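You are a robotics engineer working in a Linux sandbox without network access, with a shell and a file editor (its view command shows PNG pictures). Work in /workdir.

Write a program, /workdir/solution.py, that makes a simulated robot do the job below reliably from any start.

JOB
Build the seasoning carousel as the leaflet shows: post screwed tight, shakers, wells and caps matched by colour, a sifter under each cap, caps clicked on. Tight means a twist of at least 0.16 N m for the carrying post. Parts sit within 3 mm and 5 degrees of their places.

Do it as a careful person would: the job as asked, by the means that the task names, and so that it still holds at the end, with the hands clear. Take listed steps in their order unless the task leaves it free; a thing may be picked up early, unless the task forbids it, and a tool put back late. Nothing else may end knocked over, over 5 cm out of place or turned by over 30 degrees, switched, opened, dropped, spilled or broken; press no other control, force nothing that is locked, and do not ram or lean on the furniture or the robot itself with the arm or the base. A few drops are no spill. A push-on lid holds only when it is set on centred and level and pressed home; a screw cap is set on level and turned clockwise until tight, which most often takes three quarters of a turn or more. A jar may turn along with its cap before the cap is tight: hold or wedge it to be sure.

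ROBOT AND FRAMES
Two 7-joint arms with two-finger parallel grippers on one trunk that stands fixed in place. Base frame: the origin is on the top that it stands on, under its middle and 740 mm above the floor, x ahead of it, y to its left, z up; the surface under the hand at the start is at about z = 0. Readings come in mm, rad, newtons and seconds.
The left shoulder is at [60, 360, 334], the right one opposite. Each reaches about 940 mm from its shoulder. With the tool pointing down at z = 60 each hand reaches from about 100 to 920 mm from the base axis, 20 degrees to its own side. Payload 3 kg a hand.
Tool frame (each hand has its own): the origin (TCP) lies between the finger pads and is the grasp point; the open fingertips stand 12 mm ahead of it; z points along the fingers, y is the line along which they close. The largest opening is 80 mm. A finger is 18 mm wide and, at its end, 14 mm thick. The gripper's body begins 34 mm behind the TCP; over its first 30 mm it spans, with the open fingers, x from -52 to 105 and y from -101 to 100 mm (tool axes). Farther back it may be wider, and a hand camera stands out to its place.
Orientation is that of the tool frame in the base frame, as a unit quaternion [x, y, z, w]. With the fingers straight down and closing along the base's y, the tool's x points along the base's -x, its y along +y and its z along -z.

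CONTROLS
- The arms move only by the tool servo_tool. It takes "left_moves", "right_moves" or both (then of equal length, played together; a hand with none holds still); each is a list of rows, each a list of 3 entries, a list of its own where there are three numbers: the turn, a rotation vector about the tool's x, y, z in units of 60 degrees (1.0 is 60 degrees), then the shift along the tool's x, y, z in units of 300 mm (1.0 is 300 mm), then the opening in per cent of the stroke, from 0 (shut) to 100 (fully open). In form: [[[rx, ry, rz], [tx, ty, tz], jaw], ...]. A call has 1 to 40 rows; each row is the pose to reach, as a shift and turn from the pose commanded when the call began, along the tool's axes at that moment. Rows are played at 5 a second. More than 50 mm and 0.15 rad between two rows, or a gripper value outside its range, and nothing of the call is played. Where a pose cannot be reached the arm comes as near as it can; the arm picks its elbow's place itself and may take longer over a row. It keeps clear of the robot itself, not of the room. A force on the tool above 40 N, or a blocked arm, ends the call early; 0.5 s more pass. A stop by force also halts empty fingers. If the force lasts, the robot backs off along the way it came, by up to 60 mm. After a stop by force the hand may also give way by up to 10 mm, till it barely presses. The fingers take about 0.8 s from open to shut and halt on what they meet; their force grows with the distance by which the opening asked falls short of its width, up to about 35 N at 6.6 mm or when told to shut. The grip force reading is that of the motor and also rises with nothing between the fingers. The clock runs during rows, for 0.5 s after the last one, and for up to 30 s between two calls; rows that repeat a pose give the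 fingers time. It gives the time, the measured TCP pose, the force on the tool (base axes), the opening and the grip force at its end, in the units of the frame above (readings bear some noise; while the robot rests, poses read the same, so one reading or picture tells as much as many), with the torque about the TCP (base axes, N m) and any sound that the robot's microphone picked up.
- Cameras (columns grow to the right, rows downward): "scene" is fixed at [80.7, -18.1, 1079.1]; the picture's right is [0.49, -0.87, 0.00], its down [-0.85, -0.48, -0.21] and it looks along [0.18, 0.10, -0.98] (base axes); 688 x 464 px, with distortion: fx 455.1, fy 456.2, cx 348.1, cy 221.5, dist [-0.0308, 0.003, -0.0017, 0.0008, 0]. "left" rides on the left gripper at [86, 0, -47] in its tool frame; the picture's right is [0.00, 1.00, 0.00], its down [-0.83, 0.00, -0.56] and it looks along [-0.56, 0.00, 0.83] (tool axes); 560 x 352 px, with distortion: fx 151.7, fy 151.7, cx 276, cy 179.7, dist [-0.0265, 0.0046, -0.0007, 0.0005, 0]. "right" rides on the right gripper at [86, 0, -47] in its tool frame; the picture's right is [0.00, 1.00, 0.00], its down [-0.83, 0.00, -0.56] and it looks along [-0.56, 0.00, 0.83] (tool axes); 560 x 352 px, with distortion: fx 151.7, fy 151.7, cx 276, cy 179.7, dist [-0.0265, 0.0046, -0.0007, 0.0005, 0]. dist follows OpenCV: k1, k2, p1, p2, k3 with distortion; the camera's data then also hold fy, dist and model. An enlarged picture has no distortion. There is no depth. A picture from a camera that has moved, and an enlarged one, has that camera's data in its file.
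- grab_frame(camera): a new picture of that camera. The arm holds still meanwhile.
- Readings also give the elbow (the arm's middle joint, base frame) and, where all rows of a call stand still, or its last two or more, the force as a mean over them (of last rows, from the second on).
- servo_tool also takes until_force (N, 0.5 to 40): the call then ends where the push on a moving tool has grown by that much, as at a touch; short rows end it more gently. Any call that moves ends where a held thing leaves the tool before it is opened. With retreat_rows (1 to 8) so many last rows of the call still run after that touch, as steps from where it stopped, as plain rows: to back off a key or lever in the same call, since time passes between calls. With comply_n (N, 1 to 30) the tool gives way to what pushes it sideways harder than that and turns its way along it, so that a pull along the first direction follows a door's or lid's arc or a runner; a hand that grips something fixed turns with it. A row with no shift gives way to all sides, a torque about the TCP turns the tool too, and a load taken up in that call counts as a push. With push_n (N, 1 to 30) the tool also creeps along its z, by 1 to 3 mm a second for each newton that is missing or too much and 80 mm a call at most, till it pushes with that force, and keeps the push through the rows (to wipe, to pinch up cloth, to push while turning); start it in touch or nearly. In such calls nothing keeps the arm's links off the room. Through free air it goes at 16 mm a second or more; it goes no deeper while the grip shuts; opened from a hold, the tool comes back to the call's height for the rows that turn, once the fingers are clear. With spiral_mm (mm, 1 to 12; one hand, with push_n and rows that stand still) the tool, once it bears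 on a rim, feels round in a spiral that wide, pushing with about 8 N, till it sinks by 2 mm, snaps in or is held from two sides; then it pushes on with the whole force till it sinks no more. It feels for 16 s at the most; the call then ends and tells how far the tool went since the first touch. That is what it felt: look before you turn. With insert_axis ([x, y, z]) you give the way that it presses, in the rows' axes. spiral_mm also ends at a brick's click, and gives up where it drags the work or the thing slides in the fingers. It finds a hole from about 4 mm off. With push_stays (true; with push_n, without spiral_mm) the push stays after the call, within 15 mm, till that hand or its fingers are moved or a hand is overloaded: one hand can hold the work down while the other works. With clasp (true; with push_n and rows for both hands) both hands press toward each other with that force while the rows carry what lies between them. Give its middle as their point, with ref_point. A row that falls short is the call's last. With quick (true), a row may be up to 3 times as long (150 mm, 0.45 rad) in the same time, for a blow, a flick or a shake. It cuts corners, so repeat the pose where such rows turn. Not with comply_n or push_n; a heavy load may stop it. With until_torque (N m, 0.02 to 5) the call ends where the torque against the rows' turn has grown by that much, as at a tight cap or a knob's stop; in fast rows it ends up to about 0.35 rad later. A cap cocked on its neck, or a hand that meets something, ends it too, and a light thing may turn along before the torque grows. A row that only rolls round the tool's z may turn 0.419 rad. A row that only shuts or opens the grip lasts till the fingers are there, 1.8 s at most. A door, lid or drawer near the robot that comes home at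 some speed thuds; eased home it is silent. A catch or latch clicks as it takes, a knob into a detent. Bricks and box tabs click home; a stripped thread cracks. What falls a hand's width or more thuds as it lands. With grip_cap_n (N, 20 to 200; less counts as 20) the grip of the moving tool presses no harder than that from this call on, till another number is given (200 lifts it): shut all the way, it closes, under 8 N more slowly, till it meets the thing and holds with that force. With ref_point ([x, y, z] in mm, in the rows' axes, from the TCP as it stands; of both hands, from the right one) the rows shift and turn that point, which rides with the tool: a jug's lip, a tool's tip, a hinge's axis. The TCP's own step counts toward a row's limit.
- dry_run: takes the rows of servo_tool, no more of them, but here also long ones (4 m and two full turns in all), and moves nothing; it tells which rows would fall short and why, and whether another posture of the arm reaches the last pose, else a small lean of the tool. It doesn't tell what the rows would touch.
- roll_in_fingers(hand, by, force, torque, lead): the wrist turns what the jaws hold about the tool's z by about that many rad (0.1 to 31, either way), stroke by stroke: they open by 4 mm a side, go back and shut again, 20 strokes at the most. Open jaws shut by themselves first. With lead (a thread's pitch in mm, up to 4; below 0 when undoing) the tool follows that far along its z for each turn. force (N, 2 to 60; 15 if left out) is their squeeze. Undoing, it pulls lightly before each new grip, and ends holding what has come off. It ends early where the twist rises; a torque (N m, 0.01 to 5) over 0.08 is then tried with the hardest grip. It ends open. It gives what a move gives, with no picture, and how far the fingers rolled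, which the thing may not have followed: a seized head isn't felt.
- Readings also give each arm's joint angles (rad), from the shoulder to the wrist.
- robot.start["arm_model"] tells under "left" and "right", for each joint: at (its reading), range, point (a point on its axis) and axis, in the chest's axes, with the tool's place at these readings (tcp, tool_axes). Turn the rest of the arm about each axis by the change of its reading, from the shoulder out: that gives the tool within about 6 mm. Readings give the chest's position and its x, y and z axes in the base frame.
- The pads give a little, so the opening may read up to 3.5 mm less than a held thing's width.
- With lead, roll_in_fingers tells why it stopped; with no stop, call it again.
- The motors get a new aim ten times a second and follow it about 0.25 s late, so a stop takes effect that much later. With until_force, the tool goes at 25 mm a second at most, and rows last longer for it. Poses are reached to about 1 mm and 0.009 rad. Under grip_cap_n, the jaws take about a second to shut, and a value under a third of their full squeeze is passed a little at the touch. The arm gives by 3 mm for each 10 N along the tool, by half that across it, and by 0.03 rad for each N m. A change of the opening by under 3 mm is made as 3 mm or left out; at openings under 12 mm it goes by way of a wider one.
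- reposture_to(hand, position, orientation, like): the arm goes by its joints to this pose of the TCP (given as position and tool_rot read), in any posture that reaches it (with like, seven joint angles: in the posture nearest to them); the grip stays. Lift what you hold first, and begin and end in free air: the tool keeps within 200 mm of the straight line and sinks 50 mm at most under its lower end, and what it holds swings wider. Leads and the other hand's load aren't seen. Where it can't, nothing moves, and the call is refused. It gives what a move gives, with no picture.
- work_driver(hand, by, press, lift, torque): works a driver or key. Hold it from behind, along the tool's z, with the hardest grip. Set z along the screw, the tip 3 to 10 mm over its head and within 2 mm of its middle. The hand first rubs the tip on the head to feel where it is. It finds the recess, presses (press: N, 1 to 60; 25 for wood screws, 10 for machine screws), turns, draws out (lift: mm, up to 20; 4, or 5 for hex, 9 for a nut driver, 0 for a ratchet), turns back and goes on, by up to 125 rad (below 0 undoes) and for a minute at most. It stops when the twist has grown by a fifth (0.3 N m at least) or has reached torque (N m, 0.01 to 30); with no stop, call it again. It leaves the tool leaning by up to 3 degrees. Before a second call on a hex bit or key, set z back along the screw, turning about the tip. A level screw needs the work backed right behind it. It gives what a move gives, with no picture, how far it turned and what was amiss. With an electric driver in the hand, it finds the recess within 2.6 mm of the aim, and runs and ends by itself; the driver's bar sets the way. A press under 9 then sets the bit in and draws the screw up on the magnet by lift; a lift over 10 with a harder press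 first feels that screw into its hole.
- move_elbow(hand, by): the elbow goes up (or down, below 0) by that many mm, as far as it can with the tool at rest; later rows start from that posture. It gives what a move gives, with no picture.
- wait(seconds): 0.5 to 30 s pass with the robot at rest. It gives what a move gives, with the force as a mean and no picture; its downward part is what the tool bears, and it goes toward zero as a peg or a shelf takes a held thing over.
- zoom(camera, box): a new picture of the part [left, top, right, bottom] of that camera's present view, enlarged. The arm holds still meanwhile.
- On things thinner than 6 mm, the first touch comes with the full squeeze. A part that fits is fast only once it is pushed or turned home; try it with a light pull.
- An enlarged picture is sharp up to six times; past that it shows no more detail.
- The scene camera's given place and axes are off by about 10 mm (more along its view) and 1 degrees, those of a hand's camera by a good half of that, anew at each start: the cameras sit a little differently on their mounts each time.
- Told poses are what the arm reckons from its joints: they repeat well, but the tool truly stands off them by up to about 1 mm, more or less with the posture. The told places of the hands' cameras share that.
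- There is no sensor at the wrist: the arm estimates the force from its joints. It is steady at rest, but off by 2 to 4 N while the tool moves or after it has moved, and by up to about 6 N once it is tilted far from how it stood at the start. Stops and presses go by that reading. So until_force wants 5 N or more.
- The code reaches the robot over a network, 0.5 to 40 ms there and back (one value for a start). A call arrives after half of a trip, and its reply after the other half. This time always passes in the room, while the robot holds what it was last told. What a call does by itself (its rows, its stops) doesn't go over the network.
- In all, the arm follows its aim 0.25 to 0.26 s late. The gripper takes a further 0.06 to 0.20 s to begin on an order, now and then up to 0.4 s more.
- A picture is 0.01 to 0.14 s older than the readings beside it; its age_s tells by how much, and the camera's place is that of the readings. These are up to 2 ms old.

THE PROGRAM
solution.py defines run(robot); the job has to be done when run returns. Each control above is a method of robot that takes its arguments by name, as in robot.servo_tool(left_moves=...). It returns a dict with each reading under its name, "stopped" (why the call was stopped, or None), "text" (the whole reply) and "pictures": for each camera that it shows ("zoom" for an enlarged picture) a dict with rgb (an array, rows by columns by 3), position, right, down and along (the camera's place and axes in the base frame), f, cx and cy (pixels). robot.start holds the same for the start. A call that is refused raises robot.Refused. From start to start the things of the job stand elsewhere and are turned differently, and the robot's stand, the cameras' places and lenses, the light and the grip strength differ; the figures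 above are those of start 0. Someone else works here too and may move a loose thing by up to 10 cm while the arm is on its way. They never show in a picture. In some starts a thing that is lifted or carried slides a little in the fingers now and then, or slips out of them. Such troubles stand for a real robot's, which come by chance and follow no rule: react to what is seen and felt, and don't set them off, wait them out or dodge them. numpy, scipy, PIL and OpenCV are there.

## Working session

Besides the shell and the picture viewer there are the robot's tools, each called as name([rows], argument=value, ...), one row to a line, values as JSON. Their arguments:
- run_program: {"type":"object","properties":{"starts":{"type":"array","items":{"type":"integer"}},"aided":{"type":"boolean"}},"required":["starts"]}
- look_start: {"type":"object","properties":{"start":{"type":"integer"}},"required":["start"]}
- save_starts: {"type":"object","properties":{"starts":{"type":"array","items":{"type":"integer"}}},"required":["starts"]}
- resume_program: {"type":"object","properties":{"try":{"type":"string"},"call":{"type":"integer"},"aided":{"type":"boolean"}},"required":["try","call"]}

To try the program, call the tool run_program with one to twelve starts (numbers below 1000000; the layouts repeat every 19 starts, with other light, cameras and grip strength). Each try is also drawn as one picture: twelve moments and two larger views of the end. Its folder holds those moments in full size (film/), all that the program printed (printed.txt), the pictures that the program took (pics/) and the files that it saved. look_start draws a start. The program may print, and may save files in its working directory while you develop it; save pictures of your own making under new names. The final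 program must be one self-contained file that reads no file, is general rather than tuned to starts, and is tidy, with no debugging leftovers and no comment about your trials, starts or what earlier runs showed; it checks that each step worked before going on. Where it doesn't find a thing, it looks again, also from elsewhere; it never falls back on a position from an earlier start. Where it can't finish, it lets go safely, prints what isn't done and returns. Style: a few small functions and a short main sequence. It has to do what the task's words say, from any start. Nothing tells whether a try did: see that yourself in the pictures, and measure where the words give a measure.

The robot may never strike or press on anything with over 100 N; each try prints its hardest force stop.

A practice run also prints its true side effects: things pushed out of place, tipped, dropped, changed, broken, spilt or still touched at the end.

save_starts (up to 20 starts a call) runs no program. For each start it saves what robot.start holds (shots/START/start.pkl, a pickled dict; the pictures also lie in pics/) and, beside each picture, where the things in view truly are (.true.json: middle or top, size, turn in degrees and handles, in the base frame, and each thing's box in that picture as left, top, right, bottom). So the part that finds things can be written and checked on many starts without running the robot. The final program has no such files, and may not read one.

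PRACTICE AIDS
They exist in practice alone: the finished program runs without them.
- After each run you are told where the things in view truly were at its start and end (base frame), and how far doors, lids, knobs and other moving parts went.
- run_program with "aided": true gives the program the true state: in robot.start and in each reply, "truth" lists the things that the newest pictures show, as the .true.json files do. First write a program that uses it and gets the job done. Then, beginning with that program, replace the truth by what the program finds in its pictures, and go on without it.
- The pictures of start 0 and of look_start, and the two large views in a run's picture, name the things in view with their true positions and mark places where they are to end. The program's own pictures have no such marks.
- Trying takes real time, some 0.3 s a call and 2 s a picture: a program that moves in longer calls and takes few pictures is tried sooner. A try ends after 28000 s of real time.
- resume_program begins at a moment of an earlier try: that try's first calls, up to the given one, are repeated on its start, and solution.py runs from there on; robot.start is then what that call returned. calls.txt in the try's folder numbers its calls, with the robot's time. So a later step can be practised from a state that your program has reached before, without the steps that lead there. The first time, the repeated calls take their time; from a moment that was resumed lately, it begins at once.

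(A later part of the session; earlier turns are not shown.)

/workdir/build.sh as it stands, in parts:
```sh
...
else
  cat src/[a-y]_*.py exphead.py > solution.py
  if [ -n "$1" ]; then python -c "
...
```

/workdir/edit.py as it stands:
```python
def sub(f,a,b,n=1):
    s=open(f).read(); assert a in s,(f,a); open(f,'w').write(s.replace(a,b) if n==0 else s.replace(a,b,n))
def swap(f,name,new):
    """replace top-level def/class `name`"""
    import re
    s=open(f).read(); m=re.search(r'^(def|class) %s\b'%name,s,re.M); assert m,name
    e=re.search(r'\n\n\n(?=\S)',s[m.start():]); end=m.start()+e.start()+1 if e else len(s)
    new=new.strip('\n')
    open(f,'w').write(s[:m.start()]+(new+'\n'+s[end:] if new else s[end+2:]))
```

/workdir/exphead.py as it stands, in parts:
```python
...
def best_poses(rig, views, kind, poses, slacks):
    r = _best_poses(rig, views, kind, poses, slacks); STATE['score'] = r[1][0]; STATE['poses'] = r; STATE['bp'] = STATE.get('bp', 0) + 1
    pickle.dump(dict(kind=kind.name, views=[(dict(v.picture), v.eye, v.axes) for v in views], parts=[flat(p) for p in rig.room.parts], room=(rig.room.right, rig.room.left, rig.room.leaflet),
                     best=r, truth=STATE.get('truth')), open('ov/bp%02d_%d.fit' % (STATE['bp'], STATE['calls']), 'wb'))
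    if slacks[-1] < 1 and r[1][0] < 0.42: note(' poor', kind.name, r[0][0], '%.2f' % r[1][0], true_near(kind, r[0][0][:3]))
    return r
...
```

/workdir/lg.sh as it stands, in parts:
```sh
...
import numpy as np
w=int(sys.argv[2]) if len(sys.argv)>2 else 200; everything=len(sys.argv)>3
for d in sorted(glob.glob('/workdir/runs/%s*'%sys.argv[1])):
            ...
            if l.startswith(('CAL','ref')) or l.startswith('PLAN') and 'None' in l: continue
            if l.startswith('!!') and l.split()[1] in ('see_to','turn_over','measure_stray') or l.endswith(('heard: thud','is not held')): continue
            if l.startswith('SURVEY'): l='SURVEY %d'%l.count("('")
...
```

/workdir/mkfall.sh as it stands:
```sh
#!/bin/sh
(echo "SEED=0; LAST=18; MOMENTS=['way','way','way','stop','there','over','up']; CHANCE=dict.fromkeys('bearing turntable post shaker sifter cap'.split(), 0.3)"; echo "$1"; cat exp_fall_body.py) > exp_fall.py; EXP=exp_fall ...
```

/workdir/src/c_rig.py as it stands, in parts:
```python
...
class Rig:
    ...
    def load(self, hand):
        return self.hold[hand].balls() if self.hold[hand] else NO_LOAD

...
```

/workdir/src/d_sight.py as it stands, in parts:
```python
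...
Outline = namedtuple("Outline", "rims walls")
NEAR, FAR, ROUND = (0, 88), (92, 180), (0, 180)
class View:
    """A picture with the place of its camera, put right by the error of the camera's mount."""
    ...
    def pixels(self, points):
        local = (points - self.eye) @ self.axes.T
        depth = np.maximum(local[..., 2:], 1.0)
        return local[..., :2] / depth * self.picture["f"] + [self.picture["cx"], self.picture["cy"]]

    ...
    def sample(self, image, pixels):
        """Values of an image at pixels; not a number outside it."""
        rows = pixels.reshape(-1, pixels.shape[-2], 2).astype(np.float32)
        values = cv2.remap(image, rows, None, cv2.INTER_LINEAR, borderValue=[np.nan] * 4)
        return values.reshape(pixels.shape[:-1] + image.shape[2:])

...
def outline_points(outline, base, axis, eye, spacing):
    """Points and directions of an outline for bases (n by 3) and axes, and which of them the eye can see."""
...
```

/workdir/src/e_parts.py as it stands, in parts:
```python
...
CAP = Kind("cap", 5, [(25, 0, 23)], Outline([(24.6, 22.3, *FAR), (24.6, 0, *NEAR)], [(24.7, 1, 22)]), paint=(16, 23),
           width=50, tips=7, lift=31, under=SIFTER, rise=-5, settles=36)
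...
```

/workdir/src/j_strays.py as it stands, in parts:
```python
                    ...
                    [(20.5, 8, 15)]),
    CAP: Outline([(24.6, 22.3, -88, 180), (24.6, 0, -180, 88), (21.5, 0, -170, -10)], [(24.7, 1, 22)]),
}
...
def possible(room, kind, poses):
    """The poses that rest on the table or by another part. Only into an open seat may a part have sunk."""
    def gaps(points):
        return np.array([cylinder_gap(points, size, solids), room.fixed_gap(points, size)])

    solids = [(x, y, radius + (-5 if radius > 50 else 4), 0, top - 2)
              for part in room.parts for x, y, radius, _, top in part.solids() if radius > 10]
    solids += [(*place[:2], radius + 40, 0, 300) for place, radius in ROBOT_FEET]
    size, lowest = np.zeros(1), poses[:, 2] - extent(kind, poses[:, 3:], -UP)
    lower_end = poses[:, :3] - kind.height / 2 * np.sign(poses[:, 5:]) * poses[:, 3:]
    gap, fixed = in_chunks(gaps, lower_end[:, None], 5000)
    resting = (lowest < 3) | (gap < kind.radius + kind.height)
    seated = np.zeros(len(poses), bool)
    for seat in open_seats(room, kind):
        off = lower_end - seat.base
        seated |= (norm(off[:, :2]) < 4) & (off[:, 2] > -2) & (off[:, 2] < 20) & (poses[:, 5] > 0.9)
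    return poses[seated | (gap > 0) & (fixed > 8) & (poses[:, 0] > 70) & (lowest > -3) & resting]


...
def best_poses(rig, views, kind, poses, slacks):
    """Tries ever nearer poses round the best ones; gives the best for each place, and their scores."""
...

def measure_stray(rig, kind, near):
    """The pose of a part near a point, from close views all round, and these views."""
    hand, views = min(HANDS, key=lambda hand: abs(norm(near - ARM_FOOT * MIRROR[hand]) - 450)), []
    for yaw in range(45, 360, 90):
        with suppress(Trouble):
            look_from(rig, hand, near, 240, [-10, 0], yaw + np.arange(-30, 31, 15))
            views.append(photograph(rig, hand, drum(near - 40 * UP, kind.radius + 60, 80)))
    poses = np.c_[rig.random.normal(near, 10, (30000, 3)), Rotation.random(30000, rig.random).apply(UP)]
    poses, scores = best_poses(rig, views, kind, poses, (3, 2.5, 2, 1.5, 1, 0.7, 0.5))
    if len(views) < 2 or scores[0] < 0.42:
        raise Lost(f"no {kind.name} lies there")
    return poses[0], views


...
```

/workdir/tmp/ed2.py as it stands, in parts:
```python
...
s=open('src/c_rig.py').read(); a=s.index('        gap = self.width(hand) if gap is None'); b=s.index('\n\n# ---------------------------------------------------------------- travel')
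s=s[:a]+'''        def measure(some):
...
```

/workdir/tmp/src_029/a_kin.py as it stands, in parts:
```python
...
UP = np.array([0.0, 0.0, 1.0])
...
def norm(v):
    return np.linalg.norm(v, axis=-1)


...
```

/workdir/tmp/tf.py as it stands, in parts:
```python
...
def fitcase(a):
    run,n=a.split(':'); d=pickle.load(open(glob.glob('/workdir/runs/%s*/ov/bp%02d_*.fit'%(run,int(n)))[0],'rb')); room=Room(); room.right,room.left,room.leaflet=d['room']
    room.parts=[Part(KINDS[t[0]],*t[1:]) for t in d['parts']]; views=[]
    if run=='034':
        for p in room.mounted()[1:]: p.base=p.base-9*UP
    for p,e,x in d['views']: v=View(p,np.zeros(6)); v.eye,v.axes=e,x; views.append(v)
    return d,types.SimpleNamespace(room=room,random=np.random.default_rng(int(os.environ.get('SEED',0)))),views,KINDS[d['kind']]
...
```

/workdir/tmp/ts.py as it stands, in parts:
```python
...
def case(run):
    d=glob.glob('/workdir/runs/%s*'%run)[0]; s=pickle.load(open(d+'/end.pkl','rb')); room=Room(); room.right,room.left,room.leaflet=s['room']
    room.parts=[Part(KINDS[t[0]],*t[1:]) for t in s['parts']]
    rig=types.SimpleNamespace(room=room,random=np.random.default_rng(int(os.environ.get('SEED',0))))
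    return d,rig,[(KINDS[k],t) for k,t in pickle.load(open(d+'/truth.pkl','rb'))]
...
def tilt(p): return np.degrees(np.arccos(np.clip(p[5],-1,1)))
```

View /workdir/tmp/m.png

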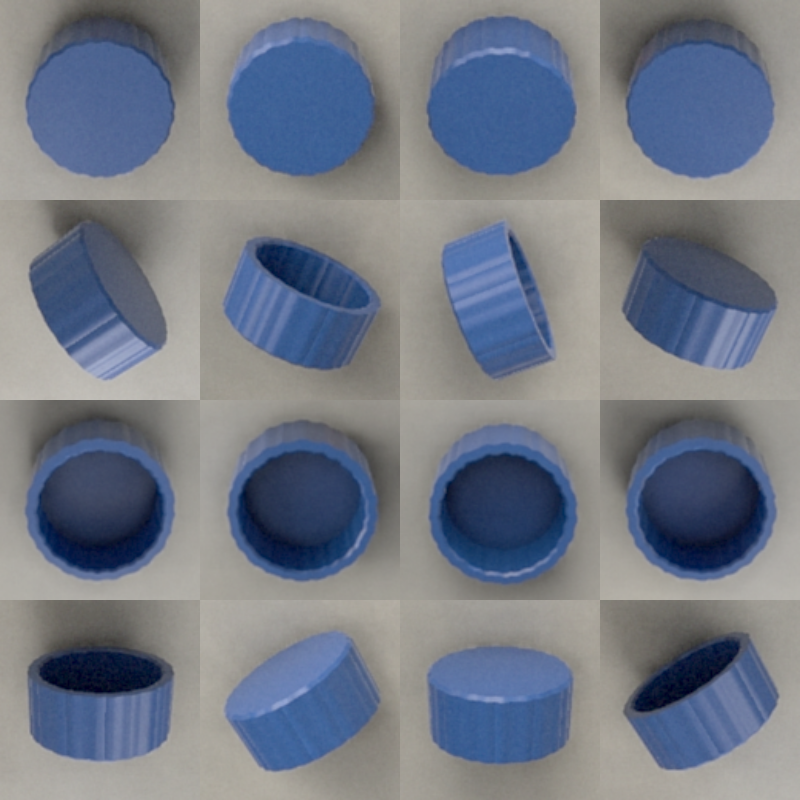

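```bash
cd /workdir && python - <<'E'
from edit import *
sub('src/j_strays.py',"CAP: Outline([(24.6, 22.3, -88, 180), (24.6, 0, -180, 88), (21.5, 0, -170, -10)], [(24.7, 1, 22)]),","CAP: Outline([(24.6, 22.6, -88, 180), (24.6, 0.4, -180, 88)], [(24.7, 1, 22)]),")
sub('src/j_strays.py','def measure_stray(','''def hollowness(views, middle, axis):
    """By how much the middle of one end of a cap is darker than its rim; in between if no view faces that end."""
    centre, steps = middle + CAP.height / 2 * axis, []
    for view in views:
        if (view.eye - centre) @ axis > 0.25 * norm(view.eye - centre):
            rings = outline_points(Outline([(22.6, 0, *ROUND), (12, 0, *ROUND)], []), centre[None], axis, view.eye, 20)[0]
            rim, inside = np.median(view.sample(view.tones, view.pixels(rings)).mean(-1).reshape(2, -1), 1)
            steps.append(rim - inside)
    return np.mean(steps or [0.12])


def measure_stray(''')
sub('src/j_strays.py','''    return poses[0], views
''','''    middle, axis = poses[0, :3], poses[0, 3:]
    if kind is CAP:
        axis = min((axis, -axis), key=lambda end: hollowness(views, middle, end))
    return np.r_[middle, axis], views
''')
E
cat > tmp/th.py <<'E'
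exec(open('/workdir/tmp/tf.py').read().split("if __name__")[0])
def go(a,rig,views,c):
    poses=np.c_[rig.random.normal(c,10,(30000,3)),Rotation.random(30000,rig.random).apply(UP)]
    P,S=best_poses(rig,views,CAP,poses,(3,2.5,2,1.5,1,0.7,0.5)); p=P[0]; p[3:]*=np.sign(p[5])
    print(a,p[:3].round(1),'t%.0f s%.2f'%(tilt(p),S[0]),'hollow up %.2f down %.2f'%(hollowness(views,p[:3],p[3:]),hollowness(views,p[:3],-p[3:])),flush=True)
for a in ['036:%d'%k for k in (5,6,7,8,9,11,12,14,16,18)]+['034:11','034:1','034:10']:
    d,rig,views,kind=fitcase(a); go(a,rig,views,d['best'][0][0,:3])
for run in '032','033':
    d,rig,T=case(run); go(run,rig,[load(f) for f in sorted(glob.glob(d+'/ov/near00_*.view'))],np.array(T[0][1]['centre']))
E
python tmp/th.py
```

```text
036:5 [250.9 146.6 100. ] t5 s0.88 hollow up -0.01 down 0.12
036:6 [378.2   0.5  11.1] t4 s1.00 hollow up -0.01 down 0.12
036:7 [335.5 -46.9  24.5] t90 s0.93 hollow up -0.02 down 0.67
036:8 [403.7   0.5  11.4] t2 s1.02 hollow up 0.74 down 0.12
036:9 [332.8 -43.5  25.8] t89 s1.01 hollow up -0.05 down 0.76
036:11 [375.5 -37.6  12.4] t2 s1.01 hollow up 0.65 down 0.12
036:12 [311.6 -80.2  25.3] t89 s0.94 hollow up -0.03 down 0.77
036:14 [306.6 -83.2  23.9] t89 s0.98 hollow up 0.74 down -0.01
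036:16 [310.9 -87.3  24.1] t90 s0.95 hollow up 0.73 down -0.03
036:18 [411.4 -14.7  25.2] t90 s0.94 hollow up -0.04 down 0.12
034:11 [ 162.9 -200.1   10.4] t1 s0.88 hollow up -0.01 down 0.12
034:1 [ 325.2 -219.3   12.9] t11 s0.54 hollow up -0.03 down 0.12
034:10 [251.7 151.5  11.4] t3 s0.46 hollow up -0.29 down 0.12
032 [266.6 -12.7  15.8] t12 s0.99 hollow up 0.84 down 0.12
033 [ 499.5 -273.7   24.1] t90 s0.90 hollow up 0.51 down 0.12
```

```bash
cd /workdir && python - <<'E'
from edit import *
sub('src/j_strays.py',"4), 0, top - 2)","4), -20, top - 2)")
sub('src/j_strays.py',"radius + 40, 0, 300)","radius + 40, -20, 300)")
sub('src/j_strays.py',"scores[0] < 0.42","scores[0] < 0.45")
sub('exphead.py',"r[1][0] < 0.42","r[1][0] < 0.45")
sub('lg.sh',"l.endswith(('heard: thud','is not held'))","l.endswith(('thud','is not held')) or l.startswith('SPIN') and abs(v[0]).max()<2.5 or l.startswith('SURVEY') and '-' in sys.argv[2:]")
sub('lg.sh',"everything=len(sys.argv)>3","everything='all' in sys.argv")
E
./mkfall.sh "SEED=3; CHANCE=dict(sifter=1,cap=1); MOMENTS=['way','way','there','there','stop']" runs/028_start117/state08.pkl
```

```text
resume at call 390
```

resume_program(try="028_start117", call=390, aided=true)

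```text
start 117: the program ran to its end; ended at 3375 s after 1559 calls; force stops 0; side effects: none; picture: runs/037_start117/film.png
truly, at the start (base frame, mm): thrust bearing middle [304.0, -222.0, 5.0], turned -112.0 degrees; turntable middle [453.0, -34.0, 15.0], turned -83.0 degrees; salt shaker middle [414.0, 453.0, 34.0], turned -78.0 degrees; sifter middle [167.0, 267.0, 8.0], turned -118.0 degrees; sugar shaker middle [402.0, 667.0, 34.0], turned -61.0 degrees; sifter middle [212.0, 342.0, 8.0], turned -105.0 degrees; chilli shaker middle [370.0, 318.0, 34.0], turned -130.0 degrees; pepper shaker middle [447.0, 530.0, 34.0], turned -124.0 degrees; cumin shaker middle [291.0, 446.0, 34.0], turned -97.0 degrees; sifter middle [270.0, 556.0, 8.0], turned -86.0 degrees; carrying post middle [291.0, -80.0, 54.0], turned -72.0 degrees; shaker cap middle [178.0, -171.0, 11.0], turned -105.0 degrees; shaker cap middle [132.0, 192.0, 11.0], turned -66.0 degrees; shaker cap middle [258.0, 36.0, 11.0], turned -87.0 degrees; shaker cap middle [208.0, -247.0, 11.0], turned -89.0 degrees; shaker cap middle [143.0, -30.0, 11.0], turned -92.0 degrees
truly, at the end (base frame, mm): turntable middle [301.0, 190.0, 40.0], turned -48.0 degrees; salt shaker middle [251.0, 146.0, 67.0], turned 154.0 degrees; sifter middle [775.0, -74.0, 8.0], turned 129.0 degrees; sugar shaker middle [328.0, 130.0, 67.0], turned -120.0 degrees; sifter middle [251.0, 147.0, 101.0], turned 60.0 degrees; chilli shaker middle [427.0, 57.0, 23.0], turned -30.0 degrees; sifter middle [215.0, 507.0, 8.0], turned -98.0 degrees; pepper shaker middle [314.0, 257.0, 67.0], turned -176.0 degrees; sifter middle [368.0, 201.0, 41.0], turned -128.0 degrees; cumin shaker middle [242.0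, 224.0, 67.0], turned 68.0 degrees; sifter middle [328.0, 131.0, 101.0], turned -109.0 degrees; carrying post middle [301.0, 190.0, 110.0], turned -40.0 degrees; shaker cap middle [178.0, -171.0, 11.0], turned -105.0 degrees; shaker cap middle [132.0, 192.0, 11.0], turned -66.0 degrees; shaker cap middle [258.0, 36.0, 11.0], turned -87.0 degrees; shaker cap middle [208.0, -247.0, 11.0], turned -89.0 degrees
failed
```

```bash
cd /workdir; ./lg.sh 037 130 - | cut -c1-130 | head -70
```

```text
== 037_start117
390 STEP 8 sifter blue
409 FALL sifter stop [222. 471. 85.]
439 SEARCH sifter [214. 507. 13.] 0.75 [626. -428. 21.] 0.51 [314. 256. 107.] 0.47 8s
446 poor sifter [634.52 -425.2 20.29 -0.54 0.84 -0.02] 0.00 TRUE [401.0, -220.0, 8.0] tilt 0
466 poor sifter [313.47 256.97 106.33 0.2 0.08 -0.98] 0.40 TRUE [215.0, 507.0, 8.0] tilt 0
488 poor sifter [250.77 142.26 104.55 -0.13 0.66 -0.74] 0.29 TRUE [300.0, -180.0, 8.0] tilt 0
517 STEP 9 sifter yellow
537 FALL sifter there [362. 116. 178.]
596 SEARCH sifter [214. 507. 14.] 0.79 [368. 197. 106.] 0.44 [243. 224. 107.] 0.37 21s
617 poor sifter [368.31 198.76 106.23 0.04 -0.29 -0.96] 0.41 TRUE [251.0, 147.0, 101.0] tilt 0
639 poor sifter [242.51 223.62 98.58 -0.25 0.07 0.97] 0.21 TRUE [251.0, 147.0, 101.0] tilt 0
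662 poor sifter [327.07 130.95 106.34 0.22 -0.04 -0.98] 0.29 TRUE [251.0, 147.0, 101.0] tilt 0
662 SEARCH sifter [214. 506. 13.] 0.78 [368. 196. 108.] 0.43 22s
684 STRAY sifter [367.6 197.1 106.2] tilt 164 score 0.47 #16 TRUE [251.0, 147.0, 101.0] tilt 0 28s
684 TURN sifter left lean -30 tilt 164 -> lean 58 tilt 76 [400. 20. 20.] cost 4.2 3s
721 poor sifter [418.23 40.62 20.6 0.5 0.87 0.03] 0.31 TRUE [251.0, 147.0, 101.0] tilt 0
739 poor sifter [324.74 129.49 106.27 -0.15 0.23 -0.96] 0.28 TRUE [251.0, 147.0, 101.0] tilt 0
768 STEP 10 sifter red
782 FALL sifter stop [148. 589. 86.]
854 STRAY sifter [146.1 592.8 8.1] tilt 3 score 0.82 #28 TRUE [146.0, 592.0, 8.0] tilt 0 21s
854 STANDS sifter [145.8 593. 0.] False
854 SEARCH sifter [215. 506. 15.] 0.79 [539. 282. 21.] 0.48 22s
874 poor sifter [540.09 265.57 19.27 -0.98 -0.1 -0.15] 0.06 TRUE [328.0, 131.0, 101.0] tilt 0
896 poor sifter [344.39 196.64 109.54 0.13 0.68 -0.72] 0.16 TRUE [328.0, 131.0, 101.0] tilt 0
896 SEARCH sifter [215. 507. 13.] 0.78 [538. 266. 23.] 0.47 [242. 224. 106.] 0.42 22s
915 poor sifter [541.57 242.94 21.24 -0.98 -0.04 -0.17] 0.09 TRUE [328.0, 131.0, 101.0] tilt 0
935 poor sifter [242.88 223.89 98.38 0.12 0.22 0.97] 0.19 TRUE [251.0, 147.0, 101.0] tilt 0
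957 poor sifter [356.83 149.94 106.86 0.81 -0.48 0.34] 0.09 TRUE [328.0, 131.0, 101.0] tilt 0
980 lower [0.7 0.3 -3.5] w 39.2
987 loc sifter [365.1 202.6 93.] d [-3. 2. -0.] q 0.27 #36
987 STEP 11 sifter black
988 !! fit_part no sifter was found
1039 SEARCH sifter [214. 507. 13.] 0.79 [167. -14. 11.] 0.33 [75. -254. 27.] 0.29 21s
1062 poor sifter [167.96 -17.34 11.78 -0.33 -0.19 0.92] 0.03 TRUE [251.0, 147.0, 101.0] tilt 0
1062 poor sifter [88.2 -252.87 45.62 -0. 0.53 -0.85] 0.00 TRUE [251.0, 147.0, 101.0] tilt 0
1080 poor sifter [313.9 257.94 106.36 0.23 -0.04 -0.97] 0.37 TRUE [368.0, 201.0, 41.0] tilt 0
1080 SEARCH sifter [214. 507. 14.] 0.78 [536. 340. 21.] 0.41 [543. 151. 22.] 0.40 22s
1103 poor sifter [529.74 339.03 23.08 -0.85 -0.04 -0.53] 0.22 TRUE [368.0, 201.0, 41.0] tilt 0
1119 poor sifter [539.82 150.16 22.29 -0.92 -0.03 -0.39] 0.19 TRUE [368.0, 201.0, 41.0] tilt 0
1140 poor sifter [314.34 257.48 106.25 -0.26 -0.07 -0.96] 0.33 TRUE [368.0, 201.0, 41.0] tilt 0
1140 !! fit_part no sifter was found
1194 SEARCH sifter [214. 507. 13.] 0.77 [539. 265. 23.] 0.44 [532. 469. 23.] 0.40 22s
1217 poor sifter [532.5 250.37 23.84 -0.85 -0.04 -0.53] 0.19 TRUE [368.0, 201.0, 41.0] tilt 0
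1232 poor sifter [533.06 436.58 21.48 -0.98 -0.08 -0.15] 0.11 TRUE [368.0, 201.0, 41.0] tilt 0
1252 poor sifter [313.68 257.18 106.47 -0.03 -0.23 -0.97] 0.36 TRUE [368.0, 201.0, 41.0] tilt 0
1252 SEARCH sifter [214. 507. 13.] 0.75 [537. 265. 23.] 0.46 [531. 485. 21.] 0.42 24s
1278 poor sifter [540.55 246.78 19.59 0.98 0.04 0.19] 0.07 TRUE [368.0, 201.0, 41.0] tilt 0
1299 poor sifter [529.01 475.43 21.21 -0.93 -0.03 -0.36] 0.17 TRUE [215.0, 507.0, 8.0] tilt 0
1320 poor sifter [314.79 255.71 106.26 -0.22 0.13 -0.97] 0.38 TRUE [368.0, 201.0, 41.0] tilt 0
1320 !! fit_part no sifter was found
1374 SEARCH sifter [215. 507. 13.] 0.78 [534. 365. 24.] 0.46 [531. 486. 20.] 0.42 21s
1396 poor sifter [531.08 397. 23.89 -0.93 0.04 -0.37] 0.13 TRUE [368.0, 201.0, 41.0] tilt 0
1415 poor sifter [526.73 484.19 23.87 -0.92 -0.03 -0.38] 0.18 TRUE [215.0, 507.0, 8.0] tilt 0
1433 poor sifter [315.37 257.27 106.2 -0.22 0.18 -0.96] 0.36 TRUE [368.0, 201.0, 41.0] tilt 0
1433 SEARCH sifter [214. 507. 12.] 0.79 [538. 265. 22.] 0.45 23s
1457 poor sifter [531.98 274.61 23.53 -0.85 -0.01 -0.53] 0.18 TRUE [368.0, 201.0, 41.0] tilt 0
1476 poor sifter [314.82 258.8 106.31 0.18 -0.14 -0.97] 0.36 TRUE [368.0, 201.0, 41.0] tilt 0
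1476 !! fit_part no sifter was found
1530 SEARCH sifter [214. 507. 14.] 0.78 [681. 661. 20.] 0.54 22s
1538 poor sifter [651.89 607.55 21.38 -0.51 0.69 -0.51] -0.07 TRUE [215.0, 507.0, 8.0] tilt 0
1557 poor sifter [314.23 257.13 106.21 -0.27 0.19 -0.94] 0.35 TRUE [368.0, 201.0, 41.0] tilt 0
1557 SEARCH sifter [213. 508. 13.] 0.79 [679. 657. 24.] 0.53 21s
1570 poor sifter [661.1 625.1 18.6 0.64 -0.58 0.51] -0.16 TRUE [215.0, 507.0, 8.0] tilt 0
1591 poor sifter [314.85 258.34 106.28 0.18 -0.24 -0.95] 0.34 TRUE [368.0, 201.0, 41.0] tilt 0
1591 !! fit_part no sifter was found
1645 SEARCH sifter [214. 507. 12.] 0.78 [537. 276. 23.] 0.47 [543. 164. 22.] 0.45 25s
1665 poor sifter [534.18 244.89 21.58 -0.84 -0.02 -0.54] 0.19 TRUE [368.0, 201.0, 41.0] tilt 0
1687 poor sifter [538.23 186.13 24.07 -0.93 0. -0.38] 0.18 TRUE [368.0, 201.0, 41.0] tilt 0
1706 poor sifter [314.74 258.24 106.5 0.16 -0.18 -0.97] 0.36 TRUE [368.0, 201.0, 41.0] tilt 0
```

View /workdir/runs/037_start117/film.png

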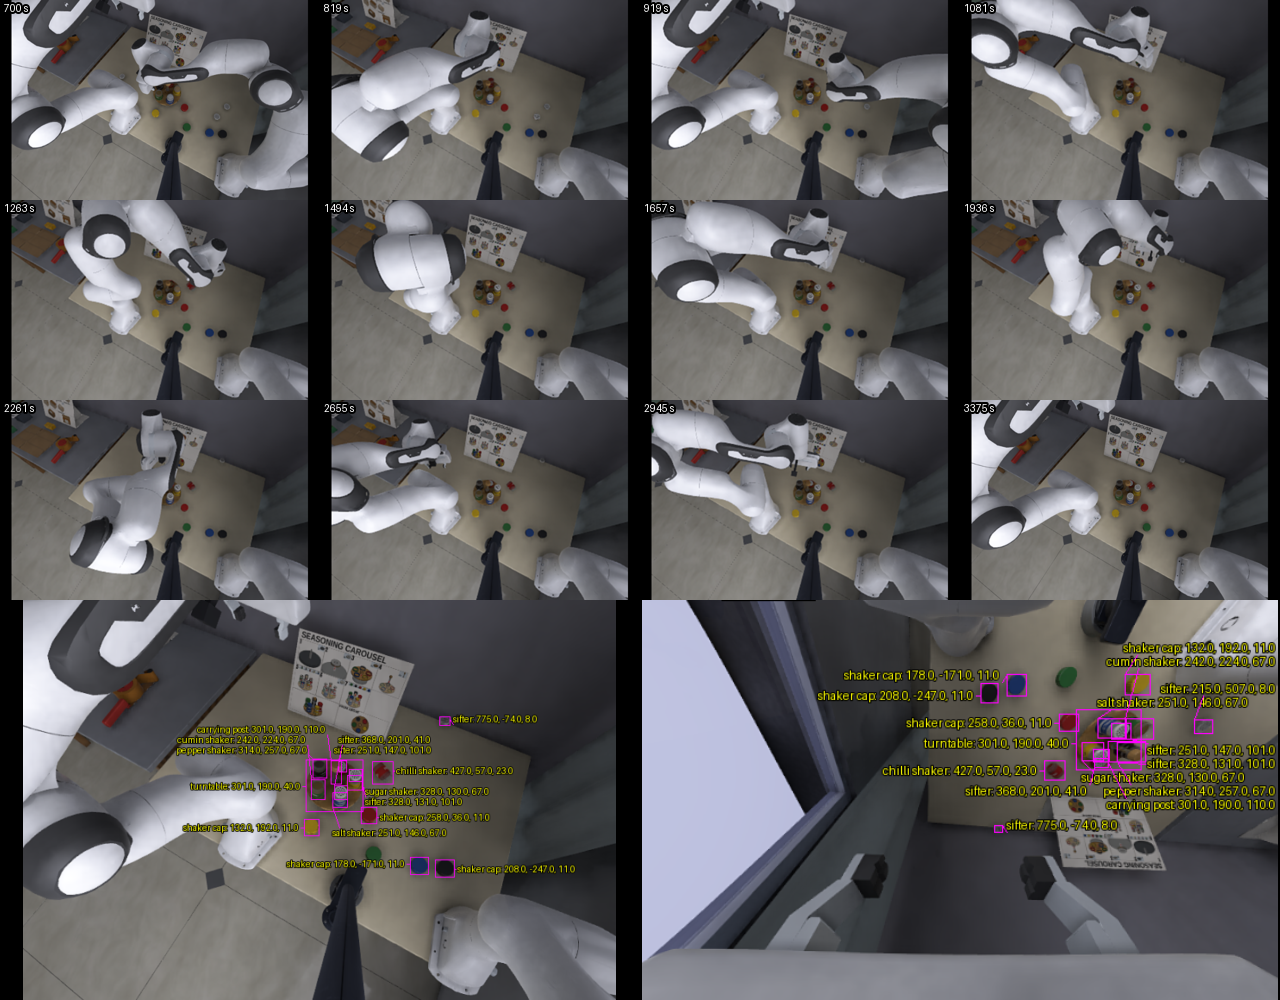

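```bash
cd /workdir && cat > tmp/t4.py <<'E'
exec(open('/workdir/tmp/ts.py').read())
import json
ims=[]
for d in ('028_start117','028_start123','029_start128','029_start129'):
    d='/workdir/runs/'+d; s=pickle.load(open(d+'/state00.pkl','rb')); f=sorted(glob.glob(d+'/pics/*zoom*.png'))[1]
    j=json.load(open(f[:-4]+'.json')); v=View(dict(j,rgb=cv2.imread(f)[...,::-1]),s['mount']['right'])
    im=cv2.resize((255*(cv2.imread(f)/255.)**0.5).astype(np.uint8),None,fx=3,fy=3,interpolation=cv2.INTER_CUBIC)
    for x in (760,800,840):
        for y in range(-700,700,40):
            u=v.pixels(np.array([x,y,0.]))*3+1; cv2.circle(im,(int(u[0]),int(u[1])),1,(0,0,255),-1)
    c=(v.pixels(np.array([800,-200,0.]))*3).astype(int); ims.append(im[c[1]-90:c[1]+90,c[0]-450:c[0]+450])
cv2.imwrite('/workdir/tmp/m.png',np.vstack(ims))
E
python tmp/t4.py
```

```text
(no output)
```

View /workdir/tmp/m.png

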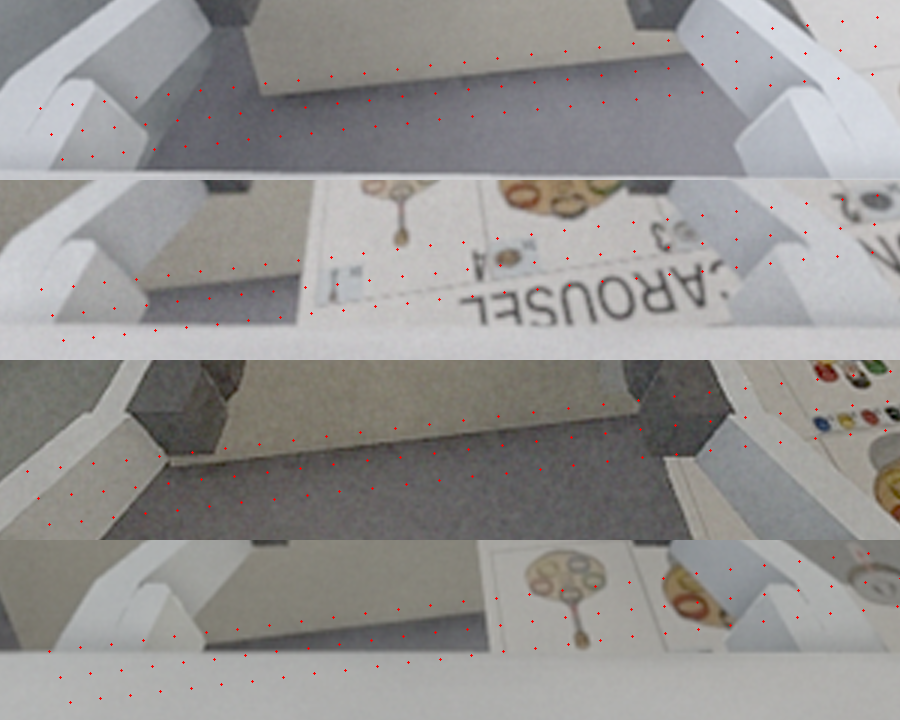

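```bash
cd /workdir && wc -l src/*.py && cat build.sh mkfall.sh && cat src/j_strays.py
```

```text
  163 src/a_kin.py
  128 src/b_room.py
  205 src/c_rig.py
  184 src/d_sight.py
  118 src/e_parts.py
  218 src/f_survey.py
  116 src/g_close.py
  178 src/h_plan.py
  276 src/i_hands.py
  246 src/j_strays.py
   44 src/k_steps.py
   14 src/z_main.py
 1890 total
#!/bin/sh
cd /workdir
if [ "$1" = final ]; then cat src/[a-z]_*.py > solution.py
else
  cat src/[a-y]_*.py exphead.py > solution.py
  if [ -n "$1" ]; then python -c "
import base64,pickle
b=open('$1','rb').read(); print('import base64; RESUME = pickle.loads(base64.b64decode(%r))' % base64.b64encode(b))" >> solution.py
  python -c "import pickle; print('resume at call', pickle.load(open('$1','rb'))['calls'])"
  else echo "RESUME = None" >> solution.py; fi
  cat ${EXP:-exp.py} >> solution.py
fi
python -m py_compile solution.py
#!/bin/sh
(echo "SEED=0; LAST=18; MOMENTS=['way','way','way','stop','there','over','up']; CHANCE=dict.fromkeys('bearing turntable post shaker sifter cap'.split(), 0.3)"; echo "$1"; cat exp_fall_body.py) > exp_fall.py; EXP=exp_fall.py ./build.sh $2


# ---------------------------------------------------------------- parts that have fallen

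# A fallen part may lie any way up. Its pose is its middle and its axis, six numbers in all.
TUMBLED = {
    BEARING: Outline([(26, 9, 20, 160), (8.7, 8.5, 20, 160), (26, 3, 20, 70)], []),
    TURNTABLE: TURNTABLE.outline,
    POST: Outline([(13, 108, -45, 180), (16, 104.8, -60, 130), (15.9, 87.7, -130, 88), (12, 14, -80, 80),
                   (12, 0, -180, 70)], [(16, 89, 104), (7, 18, 82), (12, 1, 13)]),
    SHAKER: Outline([(23.2, 17.7, -82, 82), (23.2, 45.8, -82, 82), (21.5, 51.9, -82, 180), (21.5, 3, -180, 82),
                     (20.5, 68, -82, 180)], [(23.2, 18, 45), (21.5, 4, 17), (20.5, 57, 68)]),
    SIFTER: Outline([(20.5, 14.3, -88, 180), (20.5, 8, -180, 88), (16.5, 0.5, -180, 55), (1.75, 15, 20, 160)],
                    [(20.5, 8, 15)]),
    CAP: Outline([(24.6, 22.6, -88, 180), (24.6, 0.4, -180, 88)], [(24.7, 1, 22)]),
}


def extent(kind, axis, direction):
    """How far a part reaches from its middle in a direction."""
    along = (axis @ direction)[..., None]
    radius, *ends = np.array(kind.solids).T
    return np.max([(end - kind.height / 2) * along + radius * np.sqrt(np.abs(1 - along ** 2)) for end in ends], (0, -1))


def pose_scores(views, kind, poses, slack):
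    """How much of a part's outline the views show at each pose."""
    def score(some):
        bases = some[:, :3] - kind.height / 2 * some[:, 3:]
        points, directions, shown = outline_points(TUMBLED[kind], bases, some[:, 3:], view.eye, 2 + 2 * slack)
        match = edge_match(view, points, directions, blur)
        return 2 * ((match - 0.15) * shown * (match != 0)).mean(1) / (match != 0).mean(1).clip(0.75)

    total, count = np.zeros(len(poses)), np.full(len(poses), 0.3)
    for view in views:
        shown = view.shows(poses[:, :3], 20)
        if shown.any():
            blur = view.blur(poses[shown, :3], slack)
            total[shown] += in_chunks(score, poses[shown], 500)
            count[shown] += 1
    return total / count


def possible(room, kind, poses):
    """The poses that rest on the table or by another part. Only into an open seat may a part have sunk."""
    def gaps(points):
        return np.array([cylinder_gap(points, size, solids), room.fixed_gap(points, size)])

    solids = [(x, y, radius + (-5 if radius > 50 else 4), -20, top - 2)
              for part in room.parts for x, y, radius, _, top in part.solids() if radius > 10]
    solids += [(*place[:2], radius + 40, -20, 300) for place, radius in ROBOT_FEET]
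    size, lowest = np.zeros(1), poses[:, 2] - extent(kind, poses[:, 3:], -UP)
    lower_end = poses[:, :3] - kind.height / 2 * np.sign(poses[:, 5:]) * poses[:, 3:]
    gap, fixed = in_chunks(gaps, lower_end[:, None], 5000)
    resting = (lowest < 3) | (gap < kind.radius + kind.height)
    seated = np.zeros(len(poses), bool)
    for seat in open_seats(room, kind):
        off = lower_end - seat.base
        seated |= (norm(off[:, :2]) < 4) & (off[:, 2] > -2) & (off[:, 2] < 20) & (poses[:, 5] > 0.9)
    return poses[seated | (gap > 0) & (fixed > 8) & (poses[:, 0] > 70) & (lowest > -3) & resting]


def cover_known(room, views, kind):
    """Hides the upright parts and the walls of the wells, whose edges could pass for a fallen part's."""
    shapes = [drum(part.base, part.kind.radius + 4, part.kind.height + 1) for part in room.parts
              if part.kind in (POST, SHAKER, SIFTER, CAP)]
    seats = [drum(seat.base, kind.radius + 5, kind.height + 10) for seat in open_seats(room, kind) if kind in (SIFTER, CAP)]
    wall = grid([22.5, 29], [-6, 6], [7, 21])
    for view in views:
        view.cover()
    for table in room.find(TURNTABLE) + room.find(TURNTABLE, mounted=True):
        shapes += [base + wall @ turn(2, k * np.pi / 8) for base in well_places(views, table)[0] for k in range(16)]
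    for view in views:
        view.cover(shapes, seats)


def best_poses(rig, views, kind, poses, slacks):
    """Tries ever nearer poses round the best ones; gives the best for each place, and their scores."""
    def fittest(poses, slack, count):
        poses = possible(rig.room, kind, poses)
        if not len(poses):
            raise Lost(f"no {kind.name} can lie there")
        scores = pose_scores(views, kind, poses, slack)
        order = np.argsort(-scores)[:3000]
        niches = np.round(poses[order] * [0.03, 0.03, 0.03, 0.8, 0.8, 0.8])
        order = order[np.sort(np.unique(niches, axis=0, return_index=True)[1])[:count]]
        return poses[order], scores[order]

    cover_known(rig.room, views, kind)
    poses, scores = fittest(poses, slacks[0], 60)
    for slack in slacks:
        spread = np.repeat([slack, 2.5 * slack / max(kind.height, 2 * kind.radius)], 3)
        near = poses + spread * rig.random.normal(size=(4000 // len(poses), len(poses), 6))
        near[..., 3:] *= rig.random.choice([1, -1], near.shape[:2], p=[0.8, 0.2])[..., None] / norm(near[..., 3:])[..., None]
        poses, scores = fittest(np.r_[poses, near.reshape(-1, 6)], slack, int(12 * slack))
    return poses, scores


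def search_table(rig, kind, views, count=200000):
    """The likeliest places of a part that stands or lies on the table or on another part."""
    room, random = rig.room, rig.random
    places, floor = random.uniform([40, room.right], [680, room.left], (count, 2)), np.zeros(count)
    for x, y, radius, _, top in (solid for part in room.parts for solid in part.solids()):
        floor = np.maximum(floor, top * ((norm(places - [x, y]) < radius + 5) & (random.random(count) < 0.7)))
    tilt = np.radians(random.choice([0, 25, 90, 180], (count, 1), p=[0.1, 0.15, 0.7, 0.05]))
    axes = np.sin(tilt) * heading(random.uniform(0, 2 * np.pi, count)) + np.cos(tilt) * UP
    poses = np.c_[places, floor + extent(kind, axes, -UP), axes]
    poses, middles = np.vstack([poses, *(np.r_[seat.middle(), UP] for seat in open_seats(room, kind))]), []
    for pose, score in zip(*best_poses(rig, views, kind, poses, (4, 3, 2.5, 2, 1.5))):
        if score > 0.15 and all(norm(pose[:3] - other) > 30 for other in middles):
            middles.append(pose[:3])
    return middles[:3]


def hollowness(views, middle, axis):
    """By how much the middle of one end of a cap is darker than its rim; in between if no view faces that end."""
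    centre, steps = middle + CAP.height / 2 * axis, []
    for view in views:
        if (view.eye - centre) @ axis > 0.25 * norm(view.eye - centre):
            rings = outline_points(Outline([(22.6, 0, *ROUND), (12, 0, *ROUND)], []), centre[None], axis, view.eye, 20)[0]
            rim, inside = np.median(view.sample(view.tones, view.pixels(rings)).mean(-1).reshape(2, -1), 1)
            steps.append(rim - inside)
    return np.mean(steps or [0.12])


def measure_stray(rig, kind, near):
    """The pose of a part near a point, from close views all round, and these views."""
    hand, views = min(HANDS, key=lambda hand: abs(norm(near - ARM_FOOT * MIRROR[hand]) - 450)), []
    for yaw in range(45, 360, 90):
        with suppress(Trouble):
            look_from(rig, hand, near, 240, [-10, 0], yaw + np.arange(-30, 31, 15))
            views.append(photograph(rig, hand, drum(near - 40 * UP, kind.radius + 60, 80)))
    poses = np.c_[rig.random.normal(near, 10, (30000, 3)), Rotation.random(30000, rig.random).apply(UP)]
    poses, scores = best_poses(rig, views, kind, poses, (3, 2.5, 2, 1.5, 1, 0.7, 0.5))
    if len(views) < 2 or scores[0] < 0.45:
        raise Lost(f"no {kind.name} lies there")
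    middle, axis = poses[0, :3], poses[0, 3:]
    if kind is CAP:
        axis = min((axis, -axis), key=lambda end: hollowness(views, middle, end))
    return np.r_[middle, axis], views


def stray_holds(part, pose):
    """The (cost, hold, yaws) with which the fingers close across a part at a pose."""
    kind, middle, axis = part.kind, pose[:3], pose[3:]
    waist, lowest = min(kind.tips + 11, kind.height - 4), max(middle[2] - extent(kind, axis, -UP), 0)
    free_yaws = ALL_YAWS[np.sin(np.radians(ALL_YAWS / 2)) * norm(axis[:2]) * max(waist, 14) < 1]
    for side, (lean, (cost, tips, ahead)) in itertools.product((0, 180), {-30: LEANS[45]._replace(ahead=0), **LEANS}.items()):
        yaw = np.degrees(np.arctan2(axis[1], axis[0])) + side
        axes, point = tool_axes(yaw, lean), part.base + waist * axis - ahead * heading(np.radians(yaw))
        point[2] = max(point[2], lowest + 1 + tips + tip_depth(lean))
        if extent(kind, axis, -axes[:, 2]) + (point - middle) @ axes[:, 2] < 32:
            upright = np.degrees(np.arctan2(axis @ axes[:, 0], -axis @ axes[:, 2]))
            yield cost, Hold(part, (part.base - point) @ axes, lean, upright - lean), yaw + free_yaws


def turned_holds(hold):
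    """The (cost, hold, height of its base) to let a held part go: upright if possible, else on its side."""
    kind, upright = hold.part.kind, hold.lean + hold.tilt
    gripper = np.r_[BALLS[BALL_LINK == 8], finger_balls(kind.width)]
    for tilt in np.copysign([0, kind.settles / 2, kind.settles, 90, 180], upright):
        turned = replace(hold, lean=upright - tilt, tilt=tilt)
        axes = tool_axes(0, turned.lean)
        axis = axes @ hold.axis()
        resting = extent(kind, axis, -UP) - kind.height / 2 * axis[2]
        drop = max(2.5 - ((gripper[:, :3] - hold.base) @ axes[2] - gripper[:, 3]).min() - resting, 0)
        if -60 < turned.lean < 95 and drop < 3 + kind.settles / 3:
            yield abs(tilt) / 45 + 3 * (abs(tilt) > kind.settles) + drop / 10, turned, resting + drop


def plan_turn(rig, part, pose):
    """A move that takes a fallen part to a bare place and turns it toward upright, and the hold and goal there."""
    spots, options = free_spots(rig.room, part, (pose[:3] * [1, 1, 0] + BETWEEN_ARMS) / 2)[:3], []
    for (cost, hold, yaws), hand in itertools.product(stray_holds(part, pose), HANDS):
        picks = reaches(rig, hand, hold, part.base, yaws)
        options += [(cost + more + picks[1].min(), hand, hold, picks, turned, height)
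                    for more, turned, height in turned_holds(hold) if len(picks[1])]
    for (_, hand, hold, picks, turned, height), spot in itertools.product(sorted(options, key=lambda o: o[0]), spots):
        move = pair_up(rig, hand, hold, picks, reaches(rig, hand, turned, spot + height * UP))
        if move:
            return move, turned, spot + height * UP
    raise Trouble(f"the fallen {part} is out of reach")


def turn_over(rig, part, pose):
    """Moves a fallen part and turns it toward upright; gives the point at which to look for it then."""
    move, turned, goal = plan_turn(rig, part, pose)
    hand = move.hand
    with close_work(rig, hand, [move.pick] * 2):
        grasp(rig, hand, move.hold)
    rig.hold[hand] = turned
    with close_work(rig, hand, [move.place] * 2):
        lower(rig, hand, goal, 1.5)
        middle = held_base(rig, hand) + part.kind.height / 2 * rig.axes(hand) @ turned.axis()
        let_go(rig, hand)
    free_hand(rig, hand)
    rig.room.parts.remove(part)
    return np.append(middle[:2], min(middle[2], max(part.kind.height / 2, 20)))


def open_seats(room, kind):
    """For each colour whose seat is ready for a part of a kind, that part as it would sit there."""
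    return [Part(kind, under.base + kind.rise * UP, under.colour, True) for under in room.find(kind.under, mounted=True)
            if not room.find(kind, under.colour, mounted=True)]


def see_to(rig, kind, near):
    """Turns a fallen part till it stands on the table, unless it has fallen just into its seat."""
    room = rig.room
    for _ in range(5):
        pose, views = measure_stray(rig, kind, near)
        part = Part(kind, pose[:3] - kind.height / 2 * pose[3:])
        if kind.paint:
            names = [name for name in COLOURS if not room.find(kind, name) + room.find(kind, name, mounted=True)]
            part.colour = deal_colours(paint_of(views, kind, part.base), names)[0]
        seats = [seat for seat in open_seats(room, kind) if kind not in (POST, CAP) and part.colour in ("", seat.colour)]
        for standing in seats + [replace(part, base=part.base * [1, 1, 0])]:
            if pose[5] > 0.995 and abs(part.base - standing.base)[2] < 2.5 and norm(part.base - standing.base) < 6:
                return room.parts.append(standing)
        near = turn_over(rig, part, pose)
    raise Trouble(f"the {part} does not stand up")


def recover(rig, kind, places):
    """Looks for a fallen part at one place after the other; tells whether it was found."""
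    for near in places:
        with suppress(Lost):
            see_to(rig, kind, near)
            return True
    return False


def take_stock(rig, colour):
    """Surveys the table. After a fall, what stands at a new place is looked at closely; what is missing is searched for."""
    room, known = rig.room, rig.room.loose()
    views = survey(rig)
    if room.shaken and room.find(WELL, mounted=True):
        follow_turntable(views, room)
    for part in room.loose() if room.shaken else []:
        if all(old.kind is not part.kind or norm(old.base - part.base) > 8 for old in known):
            room.parts.remove(part)
            recover(rig, part.kind, [part.middle()])
    for kind in LOOSE_KINDS:
        for _ in range(room.missing(kind)):
            seats = [seat.middle() for seat in open_seats(room, kind) if seat.colour == colour]
            recover(rig, kind, search_table(rig, kind, views) + seats)
```

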